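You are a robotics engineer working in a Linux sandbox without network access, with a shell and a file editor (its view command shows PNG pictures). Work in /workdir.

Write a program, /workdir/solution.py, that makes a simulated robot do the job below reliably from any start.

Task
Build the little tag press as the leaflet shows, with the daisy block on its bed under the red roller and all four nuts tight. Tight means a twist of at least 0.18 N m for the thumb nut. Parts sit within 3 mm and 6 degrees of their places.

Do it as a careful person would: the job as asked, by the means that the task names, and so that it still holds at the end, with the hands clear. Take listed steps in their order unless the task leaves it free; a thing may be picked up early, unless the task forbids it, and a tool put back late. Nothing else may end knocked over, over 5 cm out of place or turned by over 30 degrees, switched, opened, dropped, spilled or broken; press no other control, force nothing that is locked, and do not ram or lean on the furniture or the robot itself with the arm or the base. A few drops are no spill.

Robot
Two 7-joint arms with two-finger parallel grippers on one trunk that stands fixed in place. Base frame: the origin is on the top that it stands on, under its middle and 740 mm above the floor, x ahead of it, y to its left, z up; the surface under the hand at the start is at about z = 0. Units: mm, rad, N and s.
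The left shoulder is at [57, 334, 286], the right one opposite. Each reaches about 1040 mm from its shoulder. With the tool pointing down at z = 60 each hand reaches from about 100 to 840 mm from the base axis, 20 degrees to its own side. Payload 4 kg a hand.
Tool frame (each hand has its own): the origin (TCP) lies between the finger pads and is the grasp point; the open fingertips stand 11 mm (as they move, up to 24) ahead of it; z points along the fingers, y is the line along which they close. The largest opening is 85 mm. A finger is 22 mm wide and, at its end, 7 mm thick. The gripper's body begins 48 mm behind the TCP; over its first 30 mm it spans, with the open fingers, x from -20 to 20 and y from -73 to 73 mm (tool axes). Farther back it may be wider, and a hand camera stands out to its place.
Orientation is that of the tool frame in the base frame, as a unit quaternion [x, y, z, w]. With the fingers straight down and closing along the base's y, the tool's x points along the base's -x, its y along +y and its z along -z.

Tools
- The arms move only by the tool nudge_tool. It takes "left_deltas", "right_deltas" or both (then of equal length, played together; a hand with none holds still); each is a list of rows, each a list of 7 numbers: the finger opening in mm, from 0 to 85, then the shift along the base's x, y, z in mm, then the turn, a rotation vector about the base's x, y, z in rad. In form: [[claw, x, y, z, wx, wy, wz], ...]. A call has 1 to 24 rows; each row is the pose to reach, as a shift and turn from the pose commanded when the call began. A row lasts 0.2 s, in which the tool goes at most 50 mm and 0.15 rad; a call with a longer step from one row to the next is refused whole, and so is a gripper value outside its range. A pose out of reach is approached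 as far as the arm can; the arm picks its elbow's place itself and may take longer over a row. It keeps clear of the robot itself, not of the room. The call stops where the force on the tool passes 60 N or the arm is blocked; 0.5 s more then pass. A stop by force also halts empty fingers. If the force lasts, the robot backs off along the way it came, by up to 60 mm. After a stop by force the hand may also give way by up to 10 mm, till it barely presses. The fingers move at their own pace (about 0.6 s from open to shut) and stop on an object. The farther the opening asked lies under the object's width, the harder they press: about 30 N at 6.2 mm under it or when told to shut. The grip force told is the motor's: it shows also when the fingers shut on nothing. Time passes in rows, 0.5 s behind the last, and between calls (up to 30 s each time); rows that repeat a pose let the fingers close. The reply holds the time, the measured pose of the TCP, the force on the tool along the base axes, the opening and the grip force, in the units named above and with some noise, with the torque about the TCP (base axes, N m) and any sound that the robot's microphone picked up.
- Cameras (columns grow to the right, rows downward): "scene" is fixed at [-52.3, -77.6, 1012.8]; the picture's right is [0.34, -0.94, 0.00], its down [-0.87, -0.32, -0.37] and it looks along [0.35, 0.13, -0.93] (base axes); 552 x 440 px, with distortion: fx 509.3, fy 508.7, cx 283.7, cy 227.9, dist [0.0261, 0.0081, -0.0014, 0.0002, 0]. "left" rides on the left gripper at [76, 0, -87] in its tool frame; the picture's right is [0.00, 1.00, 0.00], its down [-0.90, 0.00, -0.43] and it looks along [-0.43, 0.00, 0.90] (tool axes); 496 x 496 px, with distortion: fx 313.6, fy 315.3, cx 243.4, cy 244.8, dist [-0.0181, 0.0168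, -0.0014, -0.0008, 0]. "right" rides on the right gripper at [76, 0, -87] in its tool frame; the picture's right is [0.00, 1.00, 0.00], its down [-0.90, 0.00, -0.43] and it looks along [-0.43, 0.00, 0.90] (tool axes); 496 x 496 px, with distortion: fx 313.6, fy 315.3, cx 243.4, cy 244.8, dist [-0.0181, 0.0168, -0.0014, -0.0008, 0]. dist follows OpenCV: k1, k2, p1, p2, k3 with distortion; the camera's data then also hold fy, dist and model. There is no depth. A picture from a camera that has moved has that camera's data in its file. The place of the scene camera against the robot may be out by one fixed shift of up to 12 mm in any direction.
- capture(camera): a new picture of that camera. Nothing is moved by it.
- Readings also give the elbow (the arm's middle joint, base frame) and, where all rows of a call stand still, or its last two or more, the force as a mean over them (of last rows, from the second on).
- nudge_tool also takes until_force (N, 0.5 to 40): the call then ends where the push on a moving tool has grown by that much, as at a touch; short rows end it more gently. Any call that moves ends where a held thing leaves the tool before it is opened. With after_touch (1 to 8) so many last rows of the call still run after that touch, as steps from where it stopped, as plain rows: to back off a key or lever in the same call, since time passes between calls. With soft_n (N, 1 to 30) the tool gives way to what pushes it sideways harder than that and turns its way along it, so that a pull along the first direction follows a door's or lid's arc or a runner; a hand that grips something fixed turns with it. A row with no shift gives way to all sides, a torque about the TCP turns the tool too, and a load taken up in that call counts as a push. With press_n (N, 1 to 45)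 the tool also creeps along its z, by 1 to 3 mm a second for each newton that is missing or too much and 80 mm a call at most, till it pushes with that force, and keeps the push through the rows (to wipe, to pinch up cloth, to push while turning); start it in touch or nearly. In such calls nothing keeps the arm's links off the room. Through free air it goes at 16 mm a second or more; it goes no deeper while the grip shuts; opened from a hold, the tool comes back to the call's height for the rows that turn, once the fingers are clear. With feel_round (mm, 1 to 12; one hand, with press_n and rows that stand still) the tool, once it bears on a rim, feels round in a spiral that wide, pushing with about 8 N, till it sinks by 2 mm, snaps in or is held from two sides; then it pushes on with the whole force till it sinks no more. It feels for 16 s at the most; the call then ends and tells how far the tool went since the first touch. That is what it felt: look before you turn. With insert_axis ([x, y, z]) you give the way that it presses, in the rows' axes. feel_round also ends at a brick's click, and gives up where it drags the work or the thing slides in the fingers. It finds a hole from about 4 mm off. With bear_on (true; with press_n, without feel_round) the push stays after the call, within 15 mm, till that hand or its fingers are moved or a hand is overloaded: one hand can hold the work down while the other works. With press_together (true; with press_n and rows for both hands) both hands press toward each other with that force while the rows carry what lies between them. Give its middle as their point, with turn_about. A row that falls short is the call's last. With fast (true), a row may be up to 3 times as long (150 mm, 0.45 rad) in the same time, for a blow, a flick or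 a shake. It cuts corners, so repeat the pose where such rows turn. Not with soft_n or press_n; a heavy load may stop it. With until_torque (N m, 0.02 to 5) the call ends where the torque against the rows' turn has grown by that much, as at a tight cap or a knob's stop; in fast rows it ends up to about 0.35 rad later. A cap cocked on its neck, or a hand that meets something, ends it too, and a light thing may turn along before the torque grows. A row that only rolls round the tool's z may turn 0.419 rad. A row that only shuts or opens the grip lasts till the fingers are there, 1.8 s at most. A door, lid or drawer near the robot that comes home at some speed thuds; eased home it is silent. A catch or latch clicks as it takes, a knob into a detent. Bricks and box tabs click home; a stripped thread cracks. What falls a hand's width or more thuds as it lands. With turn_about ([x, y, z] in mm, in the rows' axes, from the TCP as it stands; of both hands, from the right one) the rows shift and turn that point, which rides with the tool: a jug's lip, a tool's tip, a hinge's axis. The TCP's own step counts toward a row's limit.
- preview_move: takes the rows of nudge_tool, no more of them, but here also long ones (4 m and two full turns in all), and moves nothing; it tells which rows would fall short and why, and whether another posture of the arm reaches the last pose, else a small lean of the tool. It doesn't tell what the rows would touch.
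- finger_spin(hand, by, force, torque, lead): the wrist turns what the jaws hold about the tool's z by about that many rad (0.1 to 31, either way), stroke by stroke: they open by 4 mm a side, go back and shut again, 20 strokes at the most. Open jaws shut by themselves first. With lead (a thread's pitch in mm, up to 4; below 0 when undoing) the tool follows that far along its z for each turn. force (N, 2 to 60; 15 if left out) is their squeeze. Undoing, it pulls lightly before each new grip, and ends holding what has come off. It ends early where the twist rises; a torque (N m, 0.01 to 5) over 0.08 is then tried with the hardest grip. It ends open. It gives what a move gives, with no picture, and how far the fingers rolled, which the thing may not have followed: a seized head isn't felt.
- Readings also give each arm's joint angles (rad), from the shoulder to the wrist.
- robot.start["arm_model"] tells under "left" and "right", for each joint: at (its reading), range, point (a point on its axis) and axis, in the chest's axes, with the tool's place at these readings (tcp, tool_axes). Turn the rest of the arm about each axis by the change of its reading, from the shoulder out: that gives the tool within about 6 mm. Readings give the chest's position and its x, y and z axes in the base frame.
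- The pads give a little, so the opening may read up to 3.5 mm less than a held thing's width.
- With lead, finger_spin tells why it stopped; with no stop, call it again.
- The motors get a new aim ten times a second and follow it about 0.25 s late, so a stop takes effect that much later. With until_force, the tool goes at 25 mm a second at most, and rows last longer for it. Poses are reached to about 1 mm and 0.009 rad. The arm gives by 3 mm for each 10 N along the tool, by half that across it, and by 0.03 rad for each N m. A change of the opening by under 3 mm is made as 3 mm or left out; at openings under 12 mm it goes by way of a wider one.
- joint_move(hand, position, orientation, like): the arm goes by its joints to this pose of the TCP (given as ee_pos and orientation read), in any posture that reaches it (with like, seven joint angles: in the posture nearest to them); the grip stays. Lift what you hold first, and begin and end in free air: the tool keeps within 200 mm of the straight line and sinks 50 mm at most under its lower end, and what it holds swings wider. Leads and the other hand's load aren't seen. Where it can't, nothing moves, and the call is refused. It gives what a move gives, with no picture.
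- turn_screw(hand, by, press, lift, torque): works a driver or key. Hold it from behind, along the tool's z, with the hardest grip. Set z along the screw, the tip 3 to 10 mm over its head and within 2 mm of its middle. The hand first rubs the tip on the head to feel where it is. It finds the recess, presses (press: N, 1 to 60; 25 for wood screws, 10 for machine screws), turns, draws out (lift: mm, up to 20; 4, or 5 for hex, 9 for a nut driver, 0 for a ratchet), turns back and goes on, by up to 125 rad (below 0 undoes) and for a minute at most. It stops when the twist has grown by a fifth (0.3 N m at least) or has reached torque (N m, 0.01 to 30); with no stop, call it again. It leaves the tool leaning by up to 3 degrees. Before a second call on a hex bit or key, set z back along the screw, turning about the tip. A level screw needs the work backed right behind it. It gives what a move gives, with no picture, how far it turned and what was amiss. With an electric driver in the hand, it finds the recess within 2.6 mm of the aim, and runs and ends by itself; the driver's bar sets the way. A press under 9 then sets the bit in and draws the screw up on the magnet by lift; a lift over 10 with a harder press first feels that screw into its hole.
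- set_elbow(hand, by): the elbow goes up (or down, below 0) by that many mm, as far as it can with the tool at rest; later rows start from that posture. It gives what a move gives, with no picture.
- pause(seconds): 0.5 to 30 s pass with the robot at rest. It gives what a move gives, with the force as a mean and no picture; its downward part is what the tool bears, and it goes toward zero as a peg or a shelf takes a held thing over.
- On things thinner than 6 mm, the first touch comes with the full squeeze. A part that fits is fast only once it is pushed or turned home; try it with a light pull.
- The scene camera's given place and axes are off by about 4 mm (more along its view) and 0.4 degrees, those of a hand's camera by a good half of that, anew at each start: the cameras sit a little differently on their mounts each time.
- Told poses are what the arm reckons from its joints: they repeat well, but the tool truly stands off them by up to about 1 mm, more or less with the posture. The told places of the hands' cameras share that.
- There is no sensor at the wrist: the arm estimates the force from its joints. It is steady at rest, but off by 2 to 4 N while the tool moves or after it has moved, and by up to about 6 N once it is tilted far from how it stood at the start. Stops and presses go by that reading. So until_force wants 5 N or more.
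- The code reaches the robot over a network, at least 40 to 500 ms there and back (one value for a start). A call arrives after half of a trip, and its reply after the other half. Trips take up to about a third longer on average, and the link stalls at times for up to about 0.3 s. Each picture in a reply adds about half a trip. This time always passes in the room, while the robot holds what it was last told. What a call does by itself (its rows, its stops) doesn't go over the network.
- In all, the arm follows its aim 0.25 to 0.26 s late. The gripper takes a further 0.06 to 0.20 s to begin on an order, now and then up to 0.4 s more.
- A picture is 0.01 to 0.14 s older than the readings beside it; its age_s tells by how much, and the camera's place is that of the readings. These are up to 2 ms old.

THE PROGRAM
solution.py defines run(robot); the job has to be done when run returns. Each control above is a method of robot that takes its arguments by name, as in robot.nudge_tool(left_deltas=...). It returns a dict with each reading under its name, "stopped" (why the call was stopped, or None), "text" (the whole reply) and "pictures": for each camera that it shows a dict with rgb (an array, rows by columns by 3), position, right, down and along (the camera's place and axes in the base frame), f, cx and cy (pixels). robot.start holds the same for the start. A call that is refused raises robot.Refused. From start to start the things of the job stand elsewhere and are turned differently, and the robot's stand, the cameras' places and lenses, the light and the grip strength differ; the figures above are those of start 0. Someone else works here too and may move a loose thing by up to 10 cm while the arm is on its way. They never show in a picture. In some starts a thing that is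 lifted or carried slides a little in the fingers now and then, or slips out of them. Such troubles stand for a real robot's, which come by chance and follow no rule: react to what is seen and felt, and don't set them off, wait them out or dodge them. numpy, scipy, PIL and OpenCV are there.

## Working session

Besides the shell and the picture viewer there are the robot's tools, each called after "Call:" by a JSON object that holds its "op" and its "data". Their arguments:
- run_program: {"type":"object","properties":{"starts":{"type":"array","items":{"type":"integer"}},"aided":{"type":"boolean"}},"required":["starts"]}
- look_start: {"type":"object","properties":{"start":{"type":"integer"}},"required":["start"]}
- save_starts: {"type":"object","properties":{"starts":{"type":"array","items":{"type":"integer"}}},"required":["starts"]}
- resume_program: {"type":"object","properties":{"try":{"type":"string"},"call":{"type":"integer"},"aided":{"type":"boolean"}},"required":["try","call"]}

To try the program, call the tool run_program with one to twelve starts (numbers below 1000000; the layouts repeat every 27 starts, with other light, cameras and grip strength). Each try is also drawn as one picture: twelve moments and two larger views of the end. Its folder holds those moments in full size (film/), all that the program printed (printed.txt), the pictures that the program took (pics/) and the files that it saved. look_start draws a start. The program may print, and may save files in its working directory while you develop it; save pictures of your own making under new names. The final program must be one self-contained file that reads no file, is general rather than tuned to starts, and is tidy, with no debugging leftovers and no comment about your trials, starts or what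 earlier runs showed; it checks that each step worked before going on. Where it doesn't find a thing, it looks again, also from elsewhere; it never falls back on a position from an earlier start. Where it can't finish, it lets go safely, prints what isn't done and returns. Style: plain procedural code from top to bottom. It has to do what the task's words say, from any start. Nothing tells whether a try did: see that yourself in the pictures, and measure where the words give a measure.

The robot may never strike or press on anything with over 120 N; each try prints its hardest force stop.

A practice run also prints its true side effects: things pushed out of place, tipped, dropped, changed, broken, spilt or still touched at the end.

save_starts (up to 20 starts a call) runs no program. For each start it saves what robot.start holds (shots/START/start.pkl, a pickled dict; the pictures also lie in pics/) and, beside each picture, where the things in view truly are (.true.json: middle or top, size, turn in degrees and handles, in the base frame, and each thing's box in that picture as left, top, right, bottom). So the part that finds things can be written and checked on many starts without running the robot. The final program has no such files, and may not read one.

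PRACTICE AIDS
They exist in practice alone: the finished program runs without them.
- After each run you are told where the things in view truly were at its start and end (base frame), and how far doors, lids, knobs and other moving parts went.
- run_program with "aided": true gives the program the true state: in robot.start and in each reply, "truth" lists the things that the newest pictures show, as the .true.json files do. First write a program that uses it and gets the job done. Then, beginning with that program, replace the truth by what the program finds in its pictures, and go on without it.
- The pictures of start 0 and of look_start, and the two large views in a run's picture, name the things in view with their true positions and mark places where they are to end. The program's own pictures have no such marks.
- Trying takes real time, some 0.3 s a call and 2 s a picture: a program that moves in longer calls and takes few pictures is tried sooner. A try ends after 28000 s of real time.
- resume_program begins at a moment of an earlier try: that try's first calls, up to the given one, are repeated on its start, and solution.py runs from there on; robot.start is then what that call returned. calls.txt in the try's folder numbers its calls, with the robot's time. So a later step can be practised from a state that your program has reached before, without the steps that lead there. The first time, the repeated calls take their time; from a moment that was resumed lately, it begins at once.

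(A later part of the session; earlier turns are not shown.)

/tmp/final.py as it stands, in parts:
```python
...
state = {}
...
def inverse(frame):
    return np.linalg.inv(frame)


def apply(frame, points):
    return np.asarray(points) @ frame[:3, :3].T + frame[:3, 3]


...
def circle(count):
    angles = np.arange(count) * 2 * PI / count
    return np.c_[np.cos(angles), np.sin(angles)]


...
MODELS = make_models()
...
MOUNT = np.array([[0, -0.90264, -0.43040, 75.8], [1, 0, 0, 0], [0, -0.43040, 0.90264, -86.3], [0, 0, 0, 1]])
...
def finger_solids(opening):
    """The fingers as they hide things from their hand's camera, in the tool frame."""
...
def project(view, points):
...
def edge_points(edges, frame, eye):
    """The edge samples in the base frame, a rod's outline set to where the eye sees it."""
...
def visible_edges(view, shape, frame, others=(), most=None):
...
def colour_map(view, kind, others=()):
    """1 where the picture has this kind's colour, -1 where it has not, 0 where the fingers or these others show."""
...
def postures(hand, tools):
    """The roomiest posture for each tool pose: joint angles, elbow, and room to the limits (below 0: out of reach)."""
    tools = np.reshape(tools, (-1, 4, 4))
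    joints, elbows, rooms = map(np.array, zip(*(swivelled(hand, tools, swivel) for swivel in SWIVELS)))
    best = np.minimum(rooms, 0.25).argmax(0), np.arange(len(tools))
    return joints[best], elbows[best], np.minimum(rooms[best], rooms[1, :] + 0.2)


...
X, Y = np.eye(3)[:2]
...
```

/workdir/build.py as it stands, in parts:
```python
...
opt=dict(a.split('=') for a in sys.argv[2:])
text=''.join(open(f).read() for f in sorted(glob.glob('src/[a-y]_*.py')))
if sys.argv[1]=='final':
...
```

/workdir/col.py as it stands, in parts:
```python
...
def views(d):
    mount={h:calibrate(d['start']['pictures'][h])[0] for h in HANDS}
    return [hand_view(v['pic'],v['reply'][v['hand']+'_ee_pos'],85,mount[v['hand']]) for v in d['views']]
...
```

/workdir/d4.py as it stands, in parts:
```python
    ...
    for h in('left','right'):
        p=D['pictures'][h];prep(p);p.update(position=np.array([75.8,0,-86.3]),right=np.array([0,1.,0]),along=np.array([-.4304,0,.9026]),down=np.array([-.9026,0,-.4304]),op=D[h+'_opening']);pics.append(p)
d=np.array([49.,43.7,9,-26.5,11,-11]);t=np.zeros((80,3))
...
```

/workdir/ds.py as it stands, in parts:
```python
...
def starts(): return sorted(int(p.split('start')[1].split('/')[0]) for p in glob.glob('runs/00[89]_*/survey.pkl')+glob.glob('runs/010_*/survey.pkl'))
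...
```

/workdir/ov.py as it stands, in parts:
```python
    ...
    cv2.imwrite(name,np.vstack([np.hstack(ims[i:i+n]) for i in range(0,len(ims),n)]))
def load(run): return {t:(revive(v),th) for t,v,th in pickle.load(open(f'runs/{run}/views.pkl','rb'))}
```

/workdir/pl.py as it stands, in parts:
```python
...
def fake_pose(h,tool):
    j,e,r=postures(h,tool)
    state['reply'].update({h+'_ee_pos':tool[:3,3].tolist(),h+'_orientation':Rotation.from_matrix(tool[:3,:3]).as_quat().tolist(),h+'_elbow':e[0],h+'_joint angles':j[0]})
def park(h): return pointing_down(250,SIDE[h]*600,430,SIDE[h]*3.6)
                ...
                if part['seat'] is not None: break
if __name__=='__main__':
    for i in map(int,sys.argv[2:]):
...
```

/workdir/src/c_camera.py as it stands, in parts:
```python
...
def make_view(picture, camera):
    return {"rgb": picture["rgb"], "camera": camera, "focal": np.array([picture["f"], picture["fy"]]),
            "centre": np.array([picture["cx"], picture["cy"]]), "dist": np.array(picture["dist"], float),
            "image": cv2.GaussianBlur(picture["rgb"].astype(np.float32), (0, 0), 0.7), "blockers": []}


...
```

```bash
cd /workdir; grep -v TRUTH runs/014_start0/log.txt | cut -c1-220
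```

```text
  23     79 mount left [[77.26, -0.32, -86.09], [77.28, -0.31, -86.09], [77.26, -0.28, -86.1]]
  23     79 mount right [[75.93, -0.49, -85.66], [75.93, -0.52, -85.64], [75.93, -0.53, -85.63]]
  23     79 found frame [(0.61, [350.0, 308.0, 156.0]), (0.52, [134.0, -73.0, 35.0])]
  23     79 found rubber [(0.55, [273.0, 496.0, 0.0])]
  23     79 found steel [(0.5, [273.0, 423.0, -0.0])]
  23     79 found bed [(0.68, [346.0, -180.0, 97.0])]
  23     79 found daisy [(0.51, [567.0, -201.0, 84.0]), (0.2, [264.0, 460.0, 2.0])]
  23     79 found bearing [(0.74, [428.0, -102.0, 117.0]), (0.68, [199.0, 91.0, 23.0])]
  23     79 found nut [(0.73, [242.0, -84.0, -0.0]), (0.71, [241.0, -203.0, 0.0]), (0.69, [154.0, -300.0, -0.0]), (0.65, [148.0, -2.0, -0.0])]
  23     79 found pressure [(0.48, [265.0, -299.0, 26.0]), (0.46, [187.0, 169.0, 155.0])]
  23     79 found bar [(0.65, [257.0, 293.0, 86.0]), (0.46, [138.0, -214.0, 73.0])]
  23     79 ######## step 1 frame cpu 37
  23     79 == plan frame left 0.1 [134.44 -72.98  -0.    -0.     0.    34.57] [   0.      0.     89.7   127.28 -127.28    0.  ] False
  23     79 way left 41 430.1
  25    116 elbow [ 89.25  -4.11 -41.63] [ 0.7   0.67 -1.08  1.83  0.68  1.07 -1.08]
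  26    116 confirm frame [-1.07  0.05 -0.01  0.    0.    0.57] 0.82 0.73
  27    120 at grip [ 0.32  0.67  0.11  0.21  0.15 -0.32] [-3.   0.6 -2.4]
  30    123 load frame [-0.4   0.01  0.35  0.24 -0.08  0.19] 0.8 [-0.69  0.02  1.03  0.04  0.32  0.02] 0.85 
  30    123 way left 20 253.16
  31    128 elbow [ 192.25   95.73 -159.58] [-0.26  0.99 -1.79  1.7   0.95  1.69  1.16]
  32    128 load frame [-0.19 -0.    0.22  0.12  0.09 -0.07] 0.79 [-0.5   0.02  0.77 -0.01  0.22  0.02] 0.86 
  32    128 press [ 0.11  1.13 -0.08 -0.    0.   -2.24] 0.9 406
  34    129 load frame [-0.17  0.02  0.17  0.02  0.07 -0.01] 0.78 [-0.44  0.01  0.65 -0.02  0.2   0.  ] 0.81 
  34    129 press [ 0.12  0.22 -0.09 -0.    0.    0.01] 0.92 394
  34    129 hover [  0.51  -0.18 136.84  -0.08  -0.17  -0.19]
  36    130 load frame [-0.09 -0.01  0.17 -0.01  0.06 -0.04] 0.77 [-0.46  0.02  0.67 -0.01  0.24  0.02] 0.81 
  36    130 press [ 0.1   0.03 -0.1  -0.    0.   -0.  ] 0.92 388
  36    130 hover [  0.84   0.09 130.07  -0.05  -0.29   0.33]
  40    141 down [ 0.35  0.86 -1.03 -0.01 -0.07  0.22] [-0.3  1.5 -0.6]
  45    147 press [-0.28 -0.12 -0.17 -0.    0.   -0.04] 0.83 897
  45    147 in seat frame [ 0.25  0.76 -1.66  0.08 -0.17  0.06] 0.88
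  45    147 ######## step 2 frame cpu 39
  45    147 == plan frame left 3.56 [349.95 307.93  -0.    -0.    -0.   156.41] [   0.      0.     89.7   127.28 -127.28    0.  ] False
  45    147 way left 24 205.0
  47    155 elbow [ 7.26 21.18 -6.73] [-0.77  0.36 -1.04  2.18  0.43  0.83 -1.72]
  48    155 confirm frame [-0.22  0.33 -0.01  0.    0.    0.12] 0.83 0.84
  49    159 at grip [ 0.57  0.2  -0.29 -0.03 -0.16  0.05] [-0.6  1.9  0.7]
  52    162 load frame [ 0.02 -0.09  0.32 -0.02 -0.4  -0.19] 0.75 [-0.79  0.    1.16 -0.05  0.41  0.19] 0.78 
  52    162 way left 26 252.73
  54    171 elbow [ 235.56   41.82 -172.59] [-0.1   1.   -1.91  1.85  0.92  1.68  0.86]
  55    171 load frame [-0.32  0.    0.18  0.03  0.37  0.06] 0.72 [-0.75  0.05  1.14  0.05  0.55  0.09] 0.79 
  55    171 press [-0.21 -0.31 -0.1  -0.    0.   -0.  ] 0.68 583
  57    172 load frame [-0.12  0.01  0.17  0.01  0.1   0.02] 0.77 [-0.59  0.04  0.87  0.03  0.42  0.06] 0.78 
  57    172 press [ 0.28 -0.51 -0.07 -0.    0.    0.06] 0.8 572
  57    172 hover [  0.61  -0.95 137.32  -0.4   -0.15  -0.2 ]
  59    174 load frame [-0.06 -0.    0.14  0.01  0.03 -0.07] 0.77 [-0.43  0.03  0.65  0.03  0.33  0.07] 0.8 
  59    174 press [-0.19 -0.04 -0.07 -0.    0.    0.07] 0.72 584
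  59    174 hover [ -0.45  -0.14 129.48   0.02   0.33   0.38]
  63    185 down [-0.17 -0.27 -0.42  0.23  0.17 -0.2 ] [-3.  -0.2  0.4]
  68    190 press [ 0.12  0.62 -0.25 -0.    0.    0.08] 0.81 1482
  68    190 in seat frame [ 0.16  0.47 -0.54  0.37 -0.14 -0.3 ] 0.83
  68    190 ######## step 3 steel cpu 41
  68    190 == plan steel left 43.51 [273.13 423.36  21.     0.     0.    -0.16] [  6.18   0.    16.97 177.27   0.   -31.26] [490.  480.   14.7   0.    0.    0. ]
  68    190 way left 19 205.2
  69    199 elbow [ -9.85 151.01 -96.81] [-1.04  0.91 -1.26  2.07  0.81  1.3  -0.68]
  70    199 confirm steel [ 0.4   4.8  -0.    0.   -0.    0.64] 0.87 0.27
  71    203 at grip [-0.11  0.09 -0.35  0.18  0.04  0.19] [-0.4 -0.2  0. ]
  74    206 load steel [ 0.08 -0.05 -0.02  0.04  0.44  0.22] 0.87 [ 0.05  0.   -0.09 -0.    0.04 -0.  ] 0.87 
  74    206 way left 15 118.0
  75    208 elbow [-21.9  119.96 -89.76] [-0.76  1.18 -1.08  1.37  0.91  1.55 -0.39]
  76    208 load steel [-0.02 -0.03 -0.02  0.02 -0.06  0.1 ] 0.84 [ 0.03  0.01 -0.06 -0.01  0.02 -0.01] 0.83 
  78    212 set down [ 0.19 -0.13  0.68  0.37 -0.27  0.07]
  81    216 == plan steel left 0.35 [490.  480.   14.7   0.    0.    0. ] [  0.     0.    16.06 180.     0.     0.  ] False
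  81    216 way left 7 100.76
  82    217 elbow [ -21.38  145.77 -100.91] [-1.01  0.99 -1.23  1.75  1.02  1.19 -0.52]
  83    217 confirm steel [-0.53  0.38 -0.    0.   -0.    0.24] 0.68 0.37
  84    221 at grip [-0.53 -0.39  0.45 -0.11 -0.    0.11] [-0.2  1.7 -0.6]
  87    224 load steel [ 0.19  0.01 -0.03 -0.01  0.88  0.12] 0.74 [ 0.21 -0.01 -0.69  0.01 -0.28 -0.06] 0.75 
  87    224 way left 24 184.0
  88    228 elbow [ 79.24  59.93 -45.9 ] [-0.14  0.64 -1.21  1.93  0.67  1.08 -1.76]
  89    228 load steel [ 1.37 -0.15 -0.01  0.06  0.55  0.11] 0.35 [ 2.08  0.12  2.52 -0.04 -3.99 -0.13] 0.55 SLID
  89    228 press [ 0.08 -0.25 -0.14 -0.   -0.   -0.09] 0.71 857
  91    231 load steel [ 0.03 -0.09 -0.    0.04  0.05 -0.15] 0.68 [-0.   -0.    0.    0.    0.01  0.01] 0.65 
  91    231 press [ 0.07 -0.22 -0.16  0.   -0.   -0.01] 0.82 770
  91    231 hover [  1.18  -0.01 102.27  -0.21   0.09   0.15]
  93    233 load steel [-0.02  0.13 -0.   -0.06 -0.    0.29] 0.68 [-0.   -0.    0.01  0.   -0.    0.  ] 0.67 
  93    233 press [-0.05  0.   -0.18  0.   -0.   -0.02] 0.81 774
  93    233 hover [-0.6   0.33 94.27 -0.15  0.07 -0.12]
  97    244 down [ 0.34 -0.17 -0.94  0.25  0.34  0.11] [-0.8  1.4  0.6]
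 102    249 press [ 0.16 -0.08 -0.15  0.   -0.    0.05] 0.78 1209
 102    249 in seat steel [ 0.71  0.05  0.42 -0.    0.02 -0.02] 0.71
 102    249 ######## step 4 bed cpu 48
 102    249 == plan bed left 0.3 [ 346.21 -180.47   -0.      0.      0.     97.49] [   0.      0.     29.77  127.28 -127.28    0.  ] False
 102    249 way left 15 204.9
 103    253 elbow [ 87.71  34.36 -59.64] [ 0.64  1.05 -0.97  1.23  0.84  1.27 -1.71]
 104    253 confirm bed [ 0.12  0.88 -0.02 -0.   -0.   -0.16] 0.95 0.59
 105    257 at grip [-0.49  0.81 -0.15 -0.1  -0.24  0.12] [ 0.2  0.5 -0.9]
 108    260 load bed [-0.31 -0.07  0.58 -0.08  0.39  0.22] 0.84 [-0.24  0.04  0.53  0.   -0.24 -0.  ] 0.85 
 108    260 way left 17 185.2
 109    263 elbow [ 73.33  55.64 -39.29] [-0.15  0.6  -1.22  1.92  0.64  1.09 -1.73]
 110    263 load bed [-0.24  0.03  0.34  0.01 -0.03  0.03] 0.89 [-0.09  0.    0.18  0.01 -0.1  -0.  ] 0.89 
 110    263 press [ 0.12 -0.05 -0.11  0.    0.   -0.01] 0.77 723
 112    267 load bed [ 0.06 -0.03  0.12 -0.02 -0.23 -0.01] 0.87 [-0.02  0.    0.05  0.   -0.03 -0.  ] 0.87 
 112    267 press [-0.09  0.33 -0.16 -0.   -0.    0.2 ] 0.58 726
 112    267 hover [-0.51 -0.16 23.65  0.16  0.32 -0.12]
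 114    269 load bed [ 0.01  0.03  0.03  0.02 -0.03  0.01] 0.88 [-0.01  0.    0.01 -0.   -0.01 -0.  ] 0.88 
 114    269 press [-0.07  0.02 -0.14 -0.   -0.    0.05] 0.57 720
 114    269 hover [-0.46 -0.43 17.32  0.07 -0.26 -0.18]
 117    274 move ends stopped in row 5 (left hand): the force on the tool changed by as much as was asked; the commanded pose now lies on the row's line, as far along as the tool got {'stopped': "stopped in row 5 (left h
 117    274 down [ 0.15  0.46 -0.68  0.14  0.08  0.18] [-0.2  2.5 -3.7]
 122    279 press [ 0.    0.03 -0.16  0.    0.   -0.16] 0.8 1571
 122    279 in seat bed [-0.08  0.37 -0.74 -0.32  0.06  0.38] 0.99
 122    279 way left 26 430.0
 123    284 elbow [-59.56 126.02 -51.21] [-2.    0.54 -1.83  1.4   0.55  1.85 -0.16]
 123    284 end
```

```bash
cd /workdir; sed -n '/step 1/,$p' runs/014_start20/log.txt | cut -c1-330; echo; sed -n '/step 3/,$p' runs/014_start23/log.txt | cut -c1-250
```

```text
  23     78 ######## step 1 frame cpu 39
  23     78 == plan frame left 0.0 [ 292.93 -178.73   -0.      0.      0.     -2.98] [   0.      0.     89.7   127.28 -127.28    0.  ] False
  23     78 way left 50 429.5
  25    116 elbow [105.91  23.43 -68.48] [ 0.65  0.98 -1.1   1.28  0.86  1.38 -0.09]
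  26    116 confirm frame [ 1.09 -0.36 -0.01 -0.   -0.   -0.22] 0.81 0.83
  27    120 at grip [ 0.58  0.47 -0.49 -0.   -0.16  0.11] [ 0.4  1.5 -1.5]
  30    123 load frame [-1.39  0.12  0.05  0.03 -0.05  0.27] 0.47 [-0.25 -0.11 18.72 -0.06  0.35 -0.26] 0.81 SLID
  30    123 way left 19 272.0
  31    127 move ends stopped in row 10 (left hand): the held thing left the tool; the commanded pose is now the measured one {'stopped': 'stopped in row 10 (left hand): the held thing left the tool; the commanded pose is now the measured one', "left joints allow a turn about the tool's z of": [4.014, -2.967], 'heard': 'thud', '
  31    127 by the joints
  31    127 way left 9 410.0
  33    130 way left 7 410.2
  35    132    TRUTH frame (472.0, 60.0, 44.0) -92.0 [74.0, 28.0, 100.0]
  35    132 load frame [-1.46 -0.49  0.    0.12  0.65  0.61] 0.13 [  0.47   0.36   1.56   0.64 -12.46  -0.82] 0.2 SLID
  35    132 way left 4 270.5
  36    136 elbow [-4.8  -4.33  1.55] [ 0.33  0.51 -0.48  1.61  0.26  1.08 -0.88]
  37    136 way left 11 198.1
  38    140 elbow [ 47.89  27.08 -23.34] [ 0.55  0.84 -0.75  1.24  0.65  1.55  0.26]
  39    140 hunt frame 0 [(0.07, [445.0, 25.0, 37.0, -59.0, 75.0, 59.0]), (0.05, [450.0, 51.0, -0.0, -0.0, 0.0, 76.0]), (0.05, [469.0, 121.0, 37.0, 81.0, 61.0, -81.0])]
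  39    140 way left 11 272.0
  40    146 elbow [ 60.58   7.15 -18.19] [ 0.01  0.39 -1.51  1.97  0.74  1.23  1.35]
  41    146 way left 29 272.0
  43    156 elbow [-14.71 -49.84   8.86] [-0.21  0.19 -0.42  1.87 -0.24  1.05 -1.66]
  44    156 hunt frame 1 [(0.06, [445.0, 25.0, 37.0, -59.0, 75.0, 59.0]), (0.04, [469.0, 121.0, 37.0, 81.0, 61.0, -81.0]), (0.04, [450.0, 51.0, -0.0, -0.0, 0.0, 76.0])]
  44    156 way left 23 430.0
  45    163 elbow [ 46.48 -41.92   5.89] [-1.04  0.05 -0.09  1.42  0.    1.68  0.49]
  65    226 hunt frame 2 [(0.19, [382.0, 617.0, 37.0, -127.0, 0.0, 127.0]), (0.19, [283.0, 618.0, 37.0, 0.0, 90.0, -0.0]), (0.18, [655.0, 617.0, 37.0, -127.0, 0.0, 127.0])]
  65    226 way left 14 429.7
  66    241 elbow [-38.8   59.05 -29.55] [-1.35  0.66 -0.94  1.83  0.64  0.98 -0.39]
  67    241 way left 11 140.5
  68    245 elbow [-31.91 106.39 -58.42] [-1.15  0.79 -1.11  1.84  1.04  1.27  0.68]
  69    245 close []
  69    245 way left 7 140.2
  70    248 elbow [-90.3  117.65 -89.97] [-1.76  0.82 -1.36  1.98  0.91  1.15  1.07]
  71    248 way left 11 142.9
  72    252 move ends stopped in row 14 (left hand): the arm was blocked (hand on something outside); the commanded pose is now the measured one {'stopped': 'stopped in row 14 (left hand): the arm was blocked (hand on something outside); the commanded pose is now the measured one', "left joints allow a turn about the tool's z of
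  72    252 by the joints
  72    252 way left 13 410.0
  74    255 way left 13 410.3
  75    257 move ends stopped in row 8 (left hand): the force on the tool passed its limit at 80 N (the readings are from after the stop); the commanded pose is now the measured one {'stopped': 'stopped in row 8 (left hand): the force on the tool passed its limit at 80 N (the readings are from after the stop); the commanded pose
  75    257 way left 5 197.7
  76    259 move ends stopped in row 4 (left hand): the force on the tool passed its limit at 73 N (the readings are from after the stop); the commanded pose is now the measured one {'stopped': 'stopped in row 4 (left hand): the force on the tool passed its limit at 73 N (the readings are from after the stop); the commanded pose
  76    259 by the joints
  76    259 way left 11 410.0
  78    262 way left 13 409.8
  79    264 move ends None {'stopped': None, "left joints allow a turn about the tool's z of": [4.363, -4.014], 'stops so far': '3, the hardest at 80 N'} [-1.8  -0.22 -9.5   1.27  1.4  -0.99]
  79    264 way left 5 148.7
  80    266 move ends None {'stopped': None, "left joints allow a turn about the tool's z of": [4.712, -3.665], 'stops so far': '3, the hardest at 80 N'} [-0.51 15.35 -8.02  0.76  1.01  2.34]
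  80    266 by the joints
  80    266 way left 13 410.0
  81    268 move ends None {'stopped': None, "left joints allow a turn about the tool's z of": [4.538, -2.443], 'stops so far': '3, the hardest at 80 N'} [ -3.68 -15.76  17.    -1.84  -2.55  -1.64]
  81    268 close []
  81    268 way left 26 393.0
  82    274 elbow [ 3.06  2.25 -0.92] [-0.07  0.3  -0.91  1.74  0.26  1.22 -2.48]
  83    274 way left 26 273.8
  85    283 elbow [ 177.01  -27.26 -112.7 ] [ 0.43  0.85 -1.61  1.76  0.99  1.75  0.46]
  86    283 way left 11 273.75
  87    287 elbow [128.92  58.92 -79.02] [ 0.01  0.77 -1.45  1.52  0.77  1.52 -0.41]
  88    287 way left 8 273.3
  89    290 elbow [ 65.18  68.88 -57.78] [ 0.05  0.93 -1.11  1.05  0.55  1.73 -0.96]
  90    290 hunt frame 3 [(0.19, [382.0, 617.0, 37.0, -127.0, 0.0, 127.0]), (0.19, [283.0, 618.0, 37.0, 0.0, 90.0, -0.0]), (0.18, [655.0, 617.0, 37.0, -127.0, 0.0, 127.0])]
  90    290 way left 29 250.0
  91    309 elbow [-68.2  124.85 -88.6 ] [-1.48  0.87 -1.28  1.81  0.91  1.2  -0.09]
  92    309 way left 11 140.4
  93    312 elbow [ -38.58  167.03 -116.41] [-1.34  0.92 -1.42  2.01  1.27  1.35  0.98]
  94    312 close []
  94    312 way left 7 140.2
  95    315 elbow [-110.3   171.74 -164.86] [-1.77  1.05 -1.59  1.97  1.08  1.39  1.41]
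  96    315 way left 11 140.0
  97    319 move ends None {'stopped': None, "left joints allow a turn about the tool's z of": [3.491, -5.061], 'stops so far': '3, the hardest at 80 N'} [10.29 -1.86 -0.79 -0.2   1.32  1.77]
  97    319 by the joints
  97    319 way left 13 410.0
  98    322 move ends None {'stopped': None, "left joints allow a turn about the tool's z of": [2.967, -3.84], 'stops so far': '3, the hardest at 80 N'} [-9.93  2.4  -2.3  -0.02 -1.03 -1.62]
  98    322 way left 13 412.3
  99    324 move ends stopped in row 10 (left hand): the force on the tool passed its limit at 89 N (the readings are from after the stop); the commanded pose is now the measured one {'stopped': 'stopped in row 10 (left hand): the force on the tool passed its limit at 89 N (the readings are from after the stop); the commanded po
  99    324 by the joints
  99    324 way left 10 410.0
 101    328 way left 13 410.2
 102    331 move ends stopped in row 8 (left hand): the force on the tool passed its limit at 91 N (the readings are from after the stop); the commanded pose is now the measured one {'stopped': 'stopped in row 8 (left hand): the force on the tool passed its limit at 91 N (the readings are from after the stop); the commanded pose
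 102    331 way left 17 198.0
 103    332 move ends stopped in row 5 (left hand): the force on the tool passed its limit at 66 N (the readings are from after the stop); the commanded pose is now the measured one {'stopped': 'stopped in row 5 (left hand): the force on the tool passed its limit at 66 N (the readings are from after the stop); the commanded pose
 103    332 by the joints
 103    332 way left 11 410.0
 105    341 way left 13 409.7
 107    344 close [(0.17, [180.0, 622.0, 37.0, -33.0, 86.0, 33.0]), (0.14, [256.0, 689.0, 37.0, 103.0, 39.0, -103.0])]
 107    344 way left 17 430.0
 108    350 elbow [-57.42 131.28 -53.11] [-1.98  0.55 -1.83  1.39  0.56  1.86 -0.18]
 108    350 end

  68    194 ######## step 3 steel cpu 39
  68    194 == plan steel left 14.38 [305.02 390.77  21.     0.     0.    -3.89] [  0.     0.    16.06 180.     0.     0.  ] False
  68    194 way right 42 430.0
  70    202 elbow [-3.57 -4.12 -0.91] [-2.05  0.2  -1.34  1.4   0.2   1.7   0.28]
  70    202 way left 15 429.7
  71    206 elbow [ -0.6  -50.18  24.09] [-1.03  0.44 -1.01  2.38  0.66  0.63 -0.43]
  72    206 confirm steel [ 1.15  4.71  0.   -0.   -0.   -0.58] 0.62 0.17
  72    206 way left 5 197.95
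  73    208 elbow [-0.37 12.08 -3.03] [-1.34  0.28 -1.31  2.16  0.34  0.94 -0.17]
  74    208 way left 11 197.9
  75    212 elbow [-5.21  6.24 -2.47] [-1.41  0.37 -0.82  2.05  0.02  1.01 -0.98]
  76    212 hunt steel 0 []
  76    212 way left 20 272.0
  78    220 elbow [ 49.24  39.85 -19.49] [-0.6   0.39 -1.54  1.98  0.56  1.45  0.43]
  79    220 way left 11 272.0
  80    224 elbow [  6.47  56.96 -22.54] [-0.66  0.61 -0.92  1.45  0.41  1.61 -0.28]
  81    224 hunt steel 1 [(0.14, [305.0, 389.0, 21.0, -0.0, 0.0, 166.0])]
  81    224 way left 15 430.0
  82    228 elbow [ 28.61 -28.87   5.09] [-1.73  0.09 -0.85  1.4   0.07  1.68  0.43]
 102    293 hunt steel 2 [(0.18, [391.0, 717.0, 15.0, 0.0, -0.0, 164.0]), (0.14, [305.0, 389.0, 21.0, -0.0, 0.0, 166.0])]
 102    293 way left 15 429.7
 103    301 elbow [-54.35  60.6  -39.97] [-1.38  0.83 -0.9   1.58  0.72  1.08 -0.24]
 104    301 way left 11 118.1
 105    306 elbow [-53.    99.34 -65.48] [-1.23  0.92 -1.05  1.64  1.13  1.29  0.89]
 106    306 close []
 106    306 way left 34 273.75
 107    312 elbow [ 87.87  51.44 -44.99] [-0.05  0.62 -1.29  1.58  0.6   1.4  -0.24]
 108    312 way left 11 273.9
 109    316 elbow [ 26.46  52.13 -23.85] [-0.22  0.66 -0.87  1.4   0.23  1.44 -1.13]
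 110    316 way left 11 273.75
 111    321 elbow [18.27 25.82 -0.96] [ 0.13  0.14 -0.56  1.84  0.09  1.18 -2.81]
 112    321 way left 29 273.6
 114    331 elbow [163.31 -15.02 -90.18] [ 0.32  0.75 -1.6   1.85  0.92  1.65  0.5 ]
 115    331 hunt steel 3 [(0.18, [391.0, 717.0, 15.0, 0.0, -0.0, 164.0]), (0.13, [305.0, 389.0, 21.0, -0.0, 0.0, 166.0])]
 115    331 way left 42 248.3
 118    349 elbow [-74.    59.86   9.44] [-0.92  0.69 -0.1   1.52  0.09  0.94 -2.88]
 119    349 way left 11 118.0
 120    354 elbow [-37.38  27.21 -19.93] [-1.39  0.88 -0.65  1.37  0.23  1.14 -1.3 ]
 121    354 close []
 121    354 way left 15 430.0
 122    358 elbow [-17.39  24.13  -6.21] [-2.07  0.26 -1.46  1.4   0.26  1.71  0.2 ]
 122    358 end
```

View /workdir/runs/014_start20/film.png

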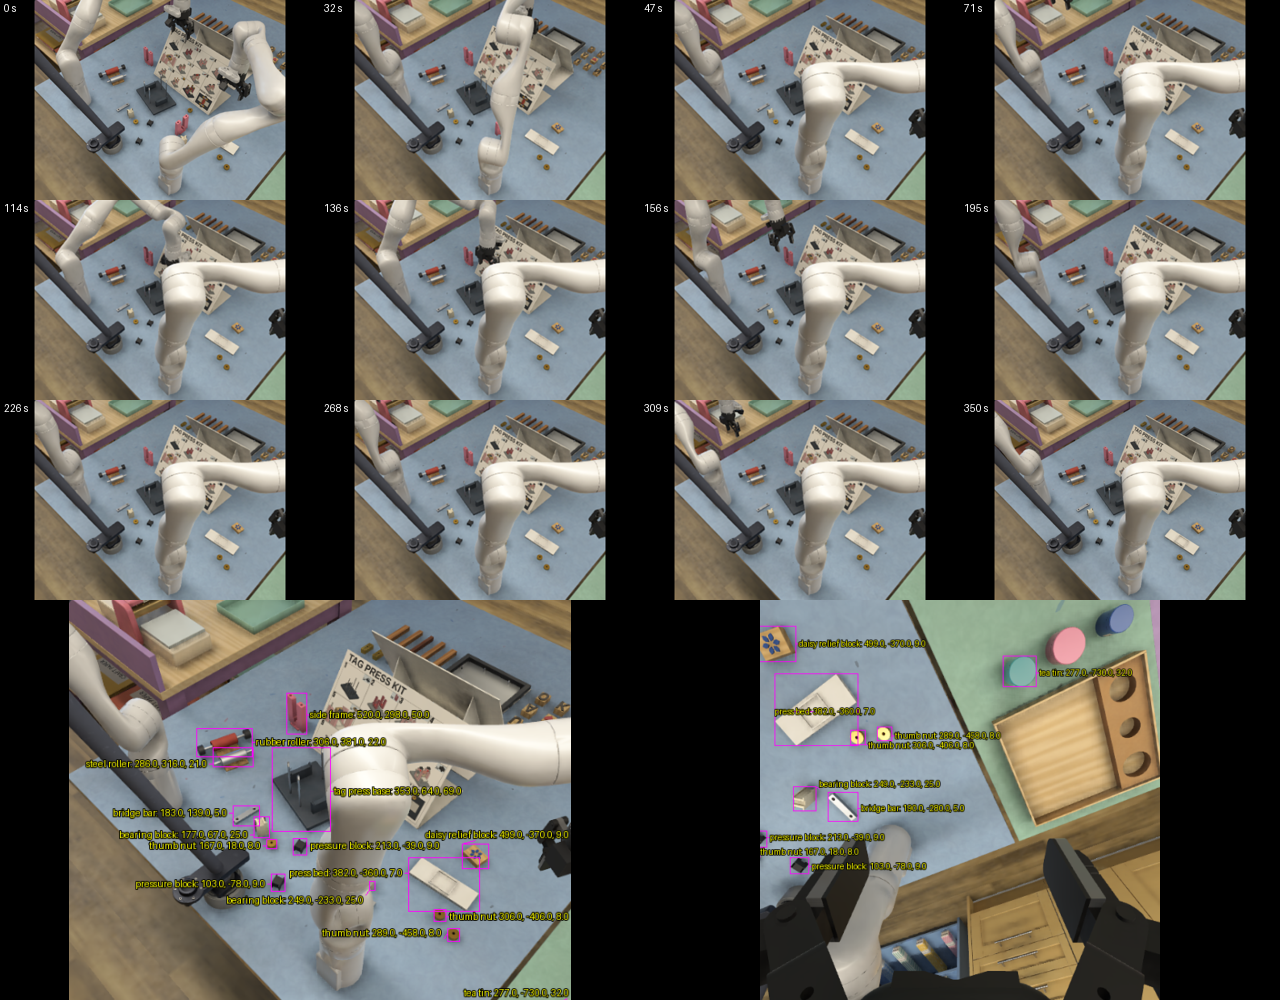

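```bash
cd /workdir; cat > rv.py <<'EOF'
"""review a run offline"""
import pickle,sys,glob,json,numpy as np,cv2
exec(''.join(open(f).read() for f in sorted(glob.glob('src/[a-y]_*.py'))))
np.set_printoptions(suppress=True,linewidth=200)
def note(*a): print(*[np.round(x,2) if isinstance(x,(float,np.floating,np.ndarray)) else x for x in a])
def vec(m): return np.r_[m[:3,3],np.degrees(Rotation.from_matrix(m[:3,:3]).as_rotvec())]
def keep(*a): pass
def records(run):
    out=[]
    with open(f'runs/{run}/views.pkl','rb') as f:
        while True:
            try: out.append(pickle.load(f))
            except EOFError: return out
def get_views(run,mount=None):
    V={}
    for r in records(run):
        if r['tag']=='view': V[r['call']]=r['view']
    mounts={v['hand']:inverse(v['tool'])@v['camera'] for v in V.values()}
    for c,v in V.items():
        if np.allclose(inverse(v['tool'])@v['camera'],MOUNT): v['camera']=v['tool']@mounts[v['hand']]
        v['file']=f"runs/{run}/pics/{c:03d}_{v['hand']}.png";v['call']=c
    return V
def wake(v):
    if 'rgb' not in v:
        v['rgb']=cv2.imread(v['file'])[:,:,::-1].copy();v['image']=cv2.GaussianBlur(v['rgb'].astype(np.float32),(0,0),0.7)
        v['blockers']=[(finger_solids(v['opening']),v['tool'])]
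    return v
def restore(run,call=None,step=None):
    import zlib
    fs=sorted(glob.glob(f'runs/{run}/state*.bin'),key=lambda f:int(f.split('_')[-1][:-4]))
    f=[f for f in fs if (int(f.split('_')[-1][:-4])<=call if step is None else f'state{step}_' in f)][-1]
    s,_,_=pickle.loads(zlib.decompress(open(f,'rb').read()))
    s['fixed']=[(MODELS[k],f) for k,f in s['fixed']];s['table']=np.float32(s['table']);state.update(s);state['reply']={}
    if call:
        R=[r for r in records(run) if r['tag']!='view' and r['call']<=call]
        if R: state.update(press=R[-1]['press'],parts=R[-1]['parts'],load=R[-1]['load'])
def fake_pose(h,tool,opening=85):
    j,e,r=postures(h,tool)
    state['reply'].update({h+'_ee_pos':tool[:3,3].tolist(),h+'_orientation':Rotation.from_matrix(tool[:3,:3]).as_quat().tolist(),h+'_elbow':e[0],h+'_joint angles':j[0],h+'_opening':opening})
def overlay(v,things,centre=None,half=248,size=496,gamma=0.8,label=''):
    wake(v);th=[(MODELS[k] if isinstance(k,str) else k,p) for k,p in things]
    u=np.array([248,248.]) if centre is None else project(v,np.array(centre,float))
    s=size/(2*half);M=np.array([[s,0,size/2-s*u[0]],[0,s,size/2-s*u[1]]])
    im=cv2.warpAffine(v['rgb'][:,:,::-1],M,(size,size),flags=cv2.INTER_CUBIC)
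    im=(255*(im/255.)**gamma).astype(np.uint8)
    for i,(sh,p) in enumerate(th):
        e=visible_edges(v,sh,p,th[:i]+th[i+1:])
        if not len(e): continue
        px=project(v,edge_points(e,p,v['camera'][:3,3])[0])@M[:,:2].T+M[:,2]
        for q in px: cv2.circle(im,(int(q[0]*8),int(q[1]*8)),7,[(0,255,0),(255,255,0),(0,255,255)][i%3],-1,cv2.LINE_AA,3)
    cv2.putText(im,label or str(v.get('call')),(4,16),0,0.55,(0,0,255),2)
    return im
def sheet(ims,n,name='/tmp/s.png'):
    while len(ims)%n: ims=ims+[ims[0]*0]
    cv2.imwrite(name,np.vstack([np.hstack(ims[i:i+n]) for i in range(0,len(ims),n)]))
if __name__=='__main__':
    run=sys.argv[1];V=get_views(run);R=records(run);ims=[]
    for c in sys.argv[2:]:
        z=c.endswith('z');c=int(c.rstrip('z'));th=[t for r in R if r['tag']!='view' and r['call']==c for t in r['things']]
        cen=apply(th[0][1],MODELS[th[0][0]]['middle']) if z else None
        ims.append(overlay(V[c],th,cen,110 if z else 248))
    sheet(ims,min(3,len(ims)))
EOF
python rv.py 014_start20 30 39 41 67 69 81
```

```text
[ WARN:0@0.676] global loadsave.cpp:275 findDecoder imread_('runs/014_start20/pics/030_left.png'): can't open/read file: check file path/integrity
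Traceback (most recent call last):
  File "/workdir/rv.py", line 61, in <module>
    ims.append(overlay(V[c],th,cen,110 if z else 248))
               ~~~~~~~^^^^^^^^^^^^^^^^^^^^^^^^^^^^^^^
  File "/workdir/rv.py", line 41, in overlay
    wake(v);th=[(MODELS[k] if isinstance(k,str) else k,p) for k,p in things]
    ~~~~^^^
  File "/workdir/rv.py", line 25, in wake
    v['rgb']=cv2.imread(v['file'])[:,:,::-1].copy();v['image']=cv2.GaussianBlur(v['rgb'].astype(np.float32),(0,0),0.7)
             ~~~~~~~~~~~~~~~~~~~~~^^^^^^^^^^
TypeError: 'NoneType' object is not subscriptable
```

View /tmp/s.png

```text
The path /tmp/s.png does not exist. Please provide a valid path.
```

```bash
cd /workdir; ls runs/014_start20/pics/*.png | xargs -n1 basename | tr '\n' ' '; sed -n 20,45p runs/014_start20/calls.txt
```

```text
000_left.png 000_right.png 000_scene.png 007_right.png 010_right.png 012_right.png 015_right.png 018_right.png 021_left.png 024_left.png 026_left.png 029_left.png 032_left.png 036_left.png 041_left.png 047_left.png 050_left.png 052_left.png 055_left.png 059_left.png 063_right.png 066_right.png 068_right.png 070_right.png 073_right.png 075_left.png 078_left.png 080_left.png 082_left.png 085_left.png 088_left.png 090_left.png 092_left.png 106_left.png 110_left.png 112_left.png 114_left.png 117_left.png 119_left.png 121_left.png 134_left.png 20 70.5 s joint_move
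21 70.6 s capture
22 78.4 s joint_move
23 78.4 s capture
24 113.8 s nudge_tool
25 115.8 s nudge_tool
26 115.8 s capture
27 119.8 s nudge_tool
28 121.2 s nudge_tool
29 122.8 s nudge_tool
30 123.0 s capture
31 126.6 s nudge_tool
32 128.4 s nudge_tool
33 130.4 s joint_move
34 131.9 s nudge_tool
35 132.0 s capture
36 135.5 s nudge_tool
37 135.5 s capture
38 139.5 s nudge_tool
39 139.5 s capture
40 145.5 s nudge_tool
41 145.6 s capture
42 151.7 s nudge_tool
43 155.6 s nudge_tool
44 155.7 s capture
45 163.3 s nudge_tool
```

```bash
cd /workdir; grep -c capture runs/014_start20/calls.txt runs/014_start0/calls.txt;  ls runs/014_start0/pics/*.png | wc -l; ls runs/014_start20/pics/*.png | wc -l; df -h /workdir | tail -1; du -sh runs
```

```text
runs/014_start20/calls.txt:38
runs/014_start0/calls.txt:37
40
41
/dev/vda        252G  2.4G   79G   3% /
792M	runs
```

```bash
cd /workdir; python - <<'EOF'
s=open('rv.py').read()
s=s.replace('''    for c,v in V.items():
''','''    files=sorted((f for f in glob.glob(f'runs/{run}/pics/*.png') if not f.split('/')[-1].startswith('000_')),key=lambda f:int(f.split('/')[-1].split('_')[0]))
    files=[f for f in files if 'scene' not in f][-len(V):]
    for (c,v),file in zip(V.items(),files):
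''').replace('''v['file']=f"runs/{run}/pics/{c:03d}_{v['hand']}.png"''','''v['file']=file''')
open('rv.py','w').write(s)
EOF
python rv.py 014_start20 30 39 41 67 69 81
```

```text
Traceback (most recent call last):
  File "/workdir/rv.py", line 63, in <module>
    ims.append(overlay(V[c],th,cen,110 if z else 248))
                       ~^^^
KeyError: 81
```

View /tmp/s.png

```text
The path /tmp/s.png does not exist. Please provide a valid path.
```

```bash
cd /workdir; python rv.py 014_start20 30 39 41 44 67 69
```

```text
(no output)
```

View /tmp/s.png

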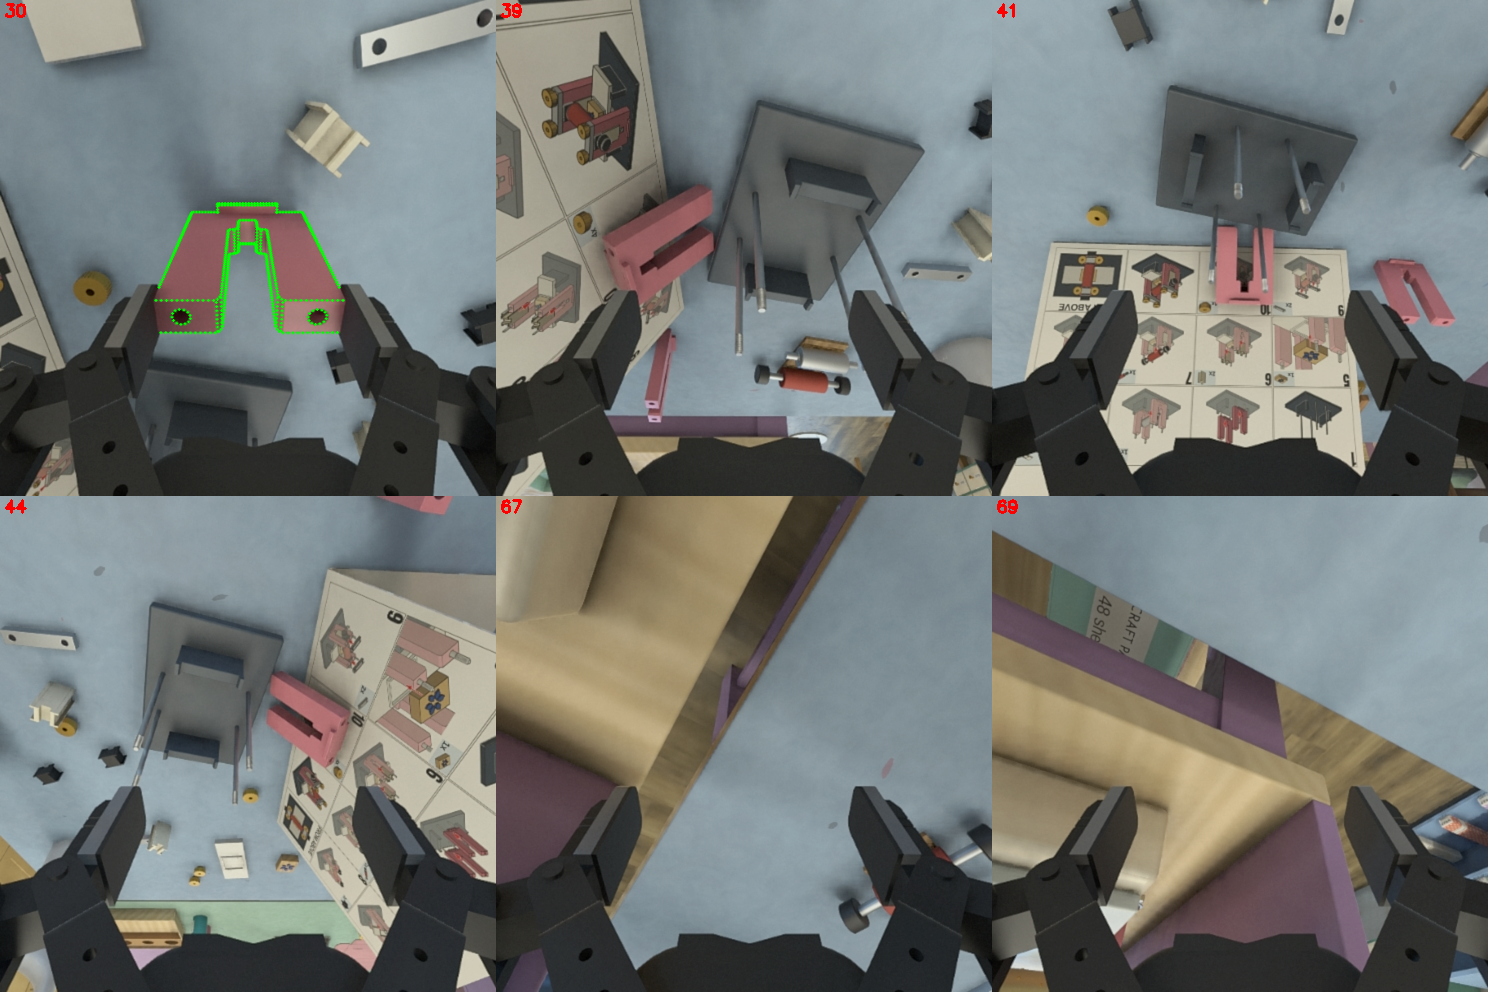

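```bash
cd /workdir; python - <<'EOF'
import pickle,cv2,numpy as np,ds
ims=[]
for i in ds.starts():
    F=pickle.load(open(f'v/found{i}.pkl','rb'))
    g=F['ground']>0;X=np.arange(-150,1100,5);Y=np.arange(-800,800,5)
    ys=Y[g[30:].sum(0)>20];xs=X[g.sum(1)>20]
    P=np.array([p[:2,3] for k,p in F['found']])
    print(i,'table y',ys.min(),ys.max(),'x',xs.min(),xs.max(),'parts y',P[:,1].min().round(),P[:,1].max().round(),'x',P[:,0].min().round(),P[:,0].max().round())
for i in (0,1,3,5,6,9,12,15,17,21,22,25):
    d=ds.load(i);im=d['views'][-1]['pic']['rgb'][:,:,::-1].copy();cv2.putText(im,str(i),(5,25),0,1,(0,0,255),2);ims.append(cv2.resize(im,(350,350)))
cv2.imwrite('/tmp/s.png',np.vstack([np.hstack(ims[i:i+4]) for i in range(0,12,4)]))
EOF
```

```text
0 table y -495 705 x -70 1065 parts y -300.0 496.0 x 135.0 566.0
1 table y -800 675 x -90 1090 parts y 99.0 476.0 x 22.0 910.0
2 table y -800 675 x -95 1095 parts y 97.0 468.0 x 23.0 804.0
3 table y -595 605 x -75 1035 parts y -428.0 399.0 x 120.0 613.0
4 table y -495 705 x -75 1035 parts y -377.0 510.0 x 55.0 487.0
5 table y -500 705 x -70 1070 parts y -384.0 425.0 x 113.0 467.0
6 table y -780 795 x -150 1095 parts y -454.0 191.0 x -3.0 709.0
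7 table y -545 660 x -75 1075 parts y -454.0 453.0 x 121.0 616.0
8 table y -500 705 x -75 1020 parts y -325.0 481.0 x 125.0 570.0
9 table y -780 795 x -145 1010 parts y -494.0 234.0 x 29.0 740.0
10 table y -500 705 x -75 1055 parts y -426.0 500.0 x 74.0 444.0
11 table y -600 605 x -75 1045 parts y -423.0 383.0 x 85.0 599.0
12 table y -695 505 x -75 1085 parts y -501.0 265.0 x 125.0 574.0
13 table y -545 655 x -75 1085 parts y -382.0 432.0 x 62.0 552.0
14 table y -600 610 x -80 1095 parts y -501.0 472.0 x 185.0 568.0
15 table y -800 525 x -145 1050 parts y 45.0 394.0 x 27.0 909.0
16 table y -545 655 x -70 1045 parts y -462.0 418.0 x 108.0 591.0
17 table y -595 610 x -70 1095 parts y -438.0 344.0 x 112.0 525.0
18 table y -600 605 x -70 1040 parts y -451.0 382.0 x 98.0 530.0
19 table y -500 705 x -75 1060 parts y -399.0 475.0 x 60.0 513.0
21 table y -780 795 x -150 1060 parts y -470.0 236.0 x 53.0 643.0
22 table y -800 675 x -90 1050 parts y 56.0 533.0 x 69.0 857.0
24 table y -795 405 x -75 1045 parts y -624.0 276.0 x 101.0 552.0
25 table y -775 795 x -150 1070 parts y -508.0 184.0 x 88.0 754.0
```

View /tmp/s.png

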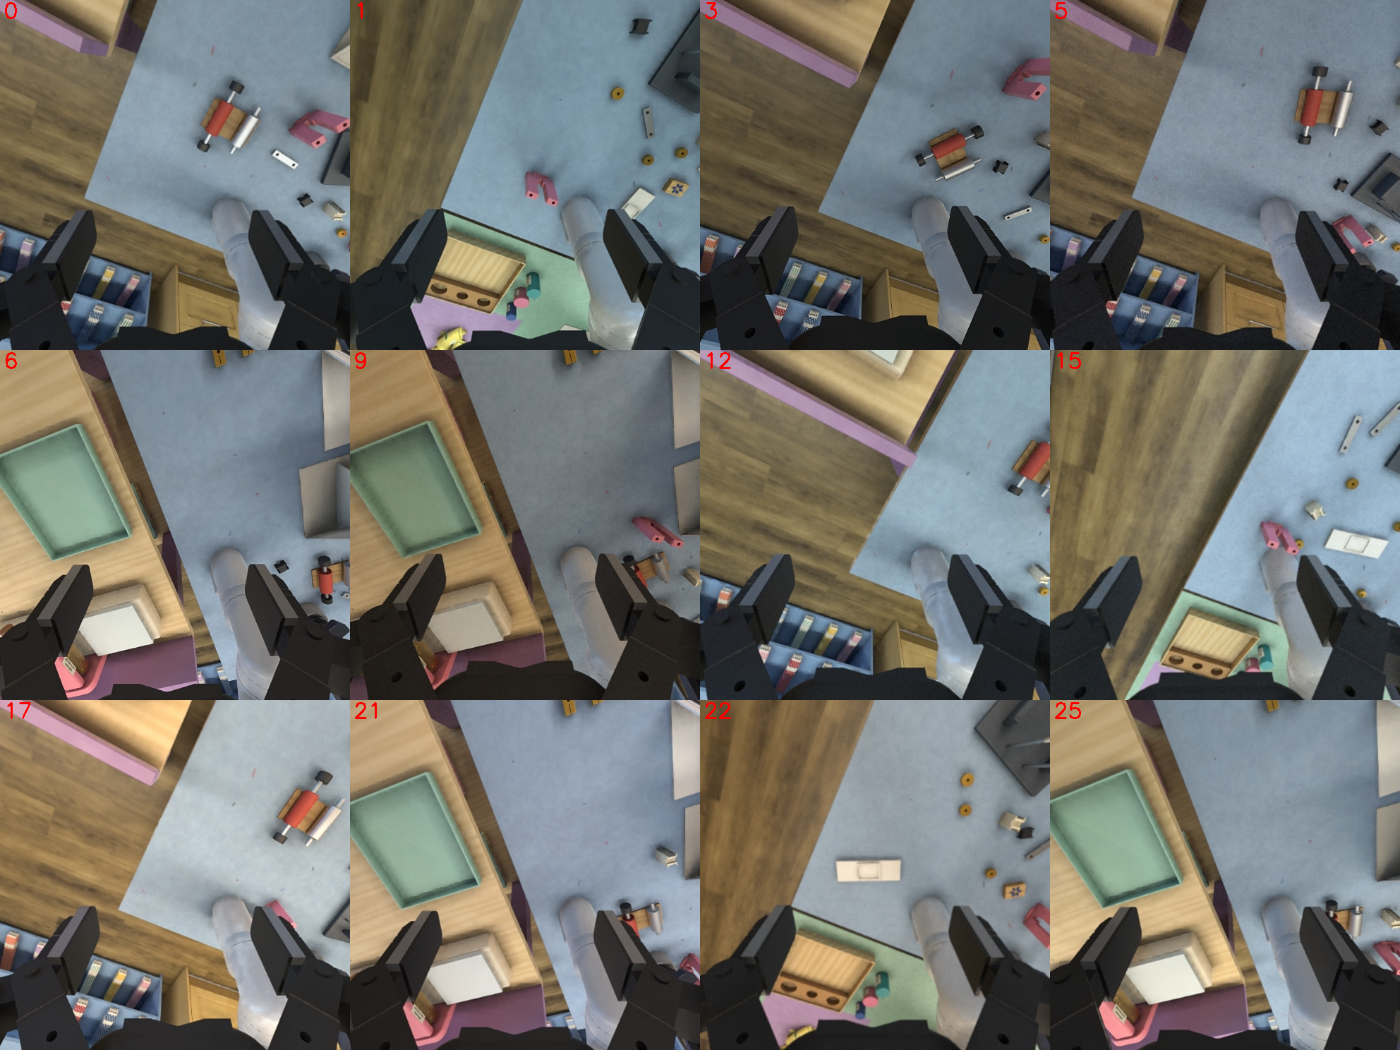

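```bash
cd /workdir; python - <<'EOF'
from rv import *
ims=[]
for run,calls in (('014_start23',(72,74,76)),('014_start0',(70,83,89))):
    V=get_views(run);R=records(run)
    th=[t for r in R if r['tag']!='view' and r['call']==calls[0] for t in r['things']]
    for c in calls:
        t=[t for r in R if r['tag']!='view' and r['call']==c for t in r['things']] or th
        ims.append(overlay(V[c],t if c in(72,89) else [],t[0][1][:3,3],130,400))
    v=V[calls[0]];m=np.uint8((colour_map(v,'steel')+1)*127);ims.append(overlay({**v,'rgb':np.dstack([m]*3)},[],th[0][1][:3,3],130,400))
sheet(ims,4)
EOF
```

```text
(no output)
```

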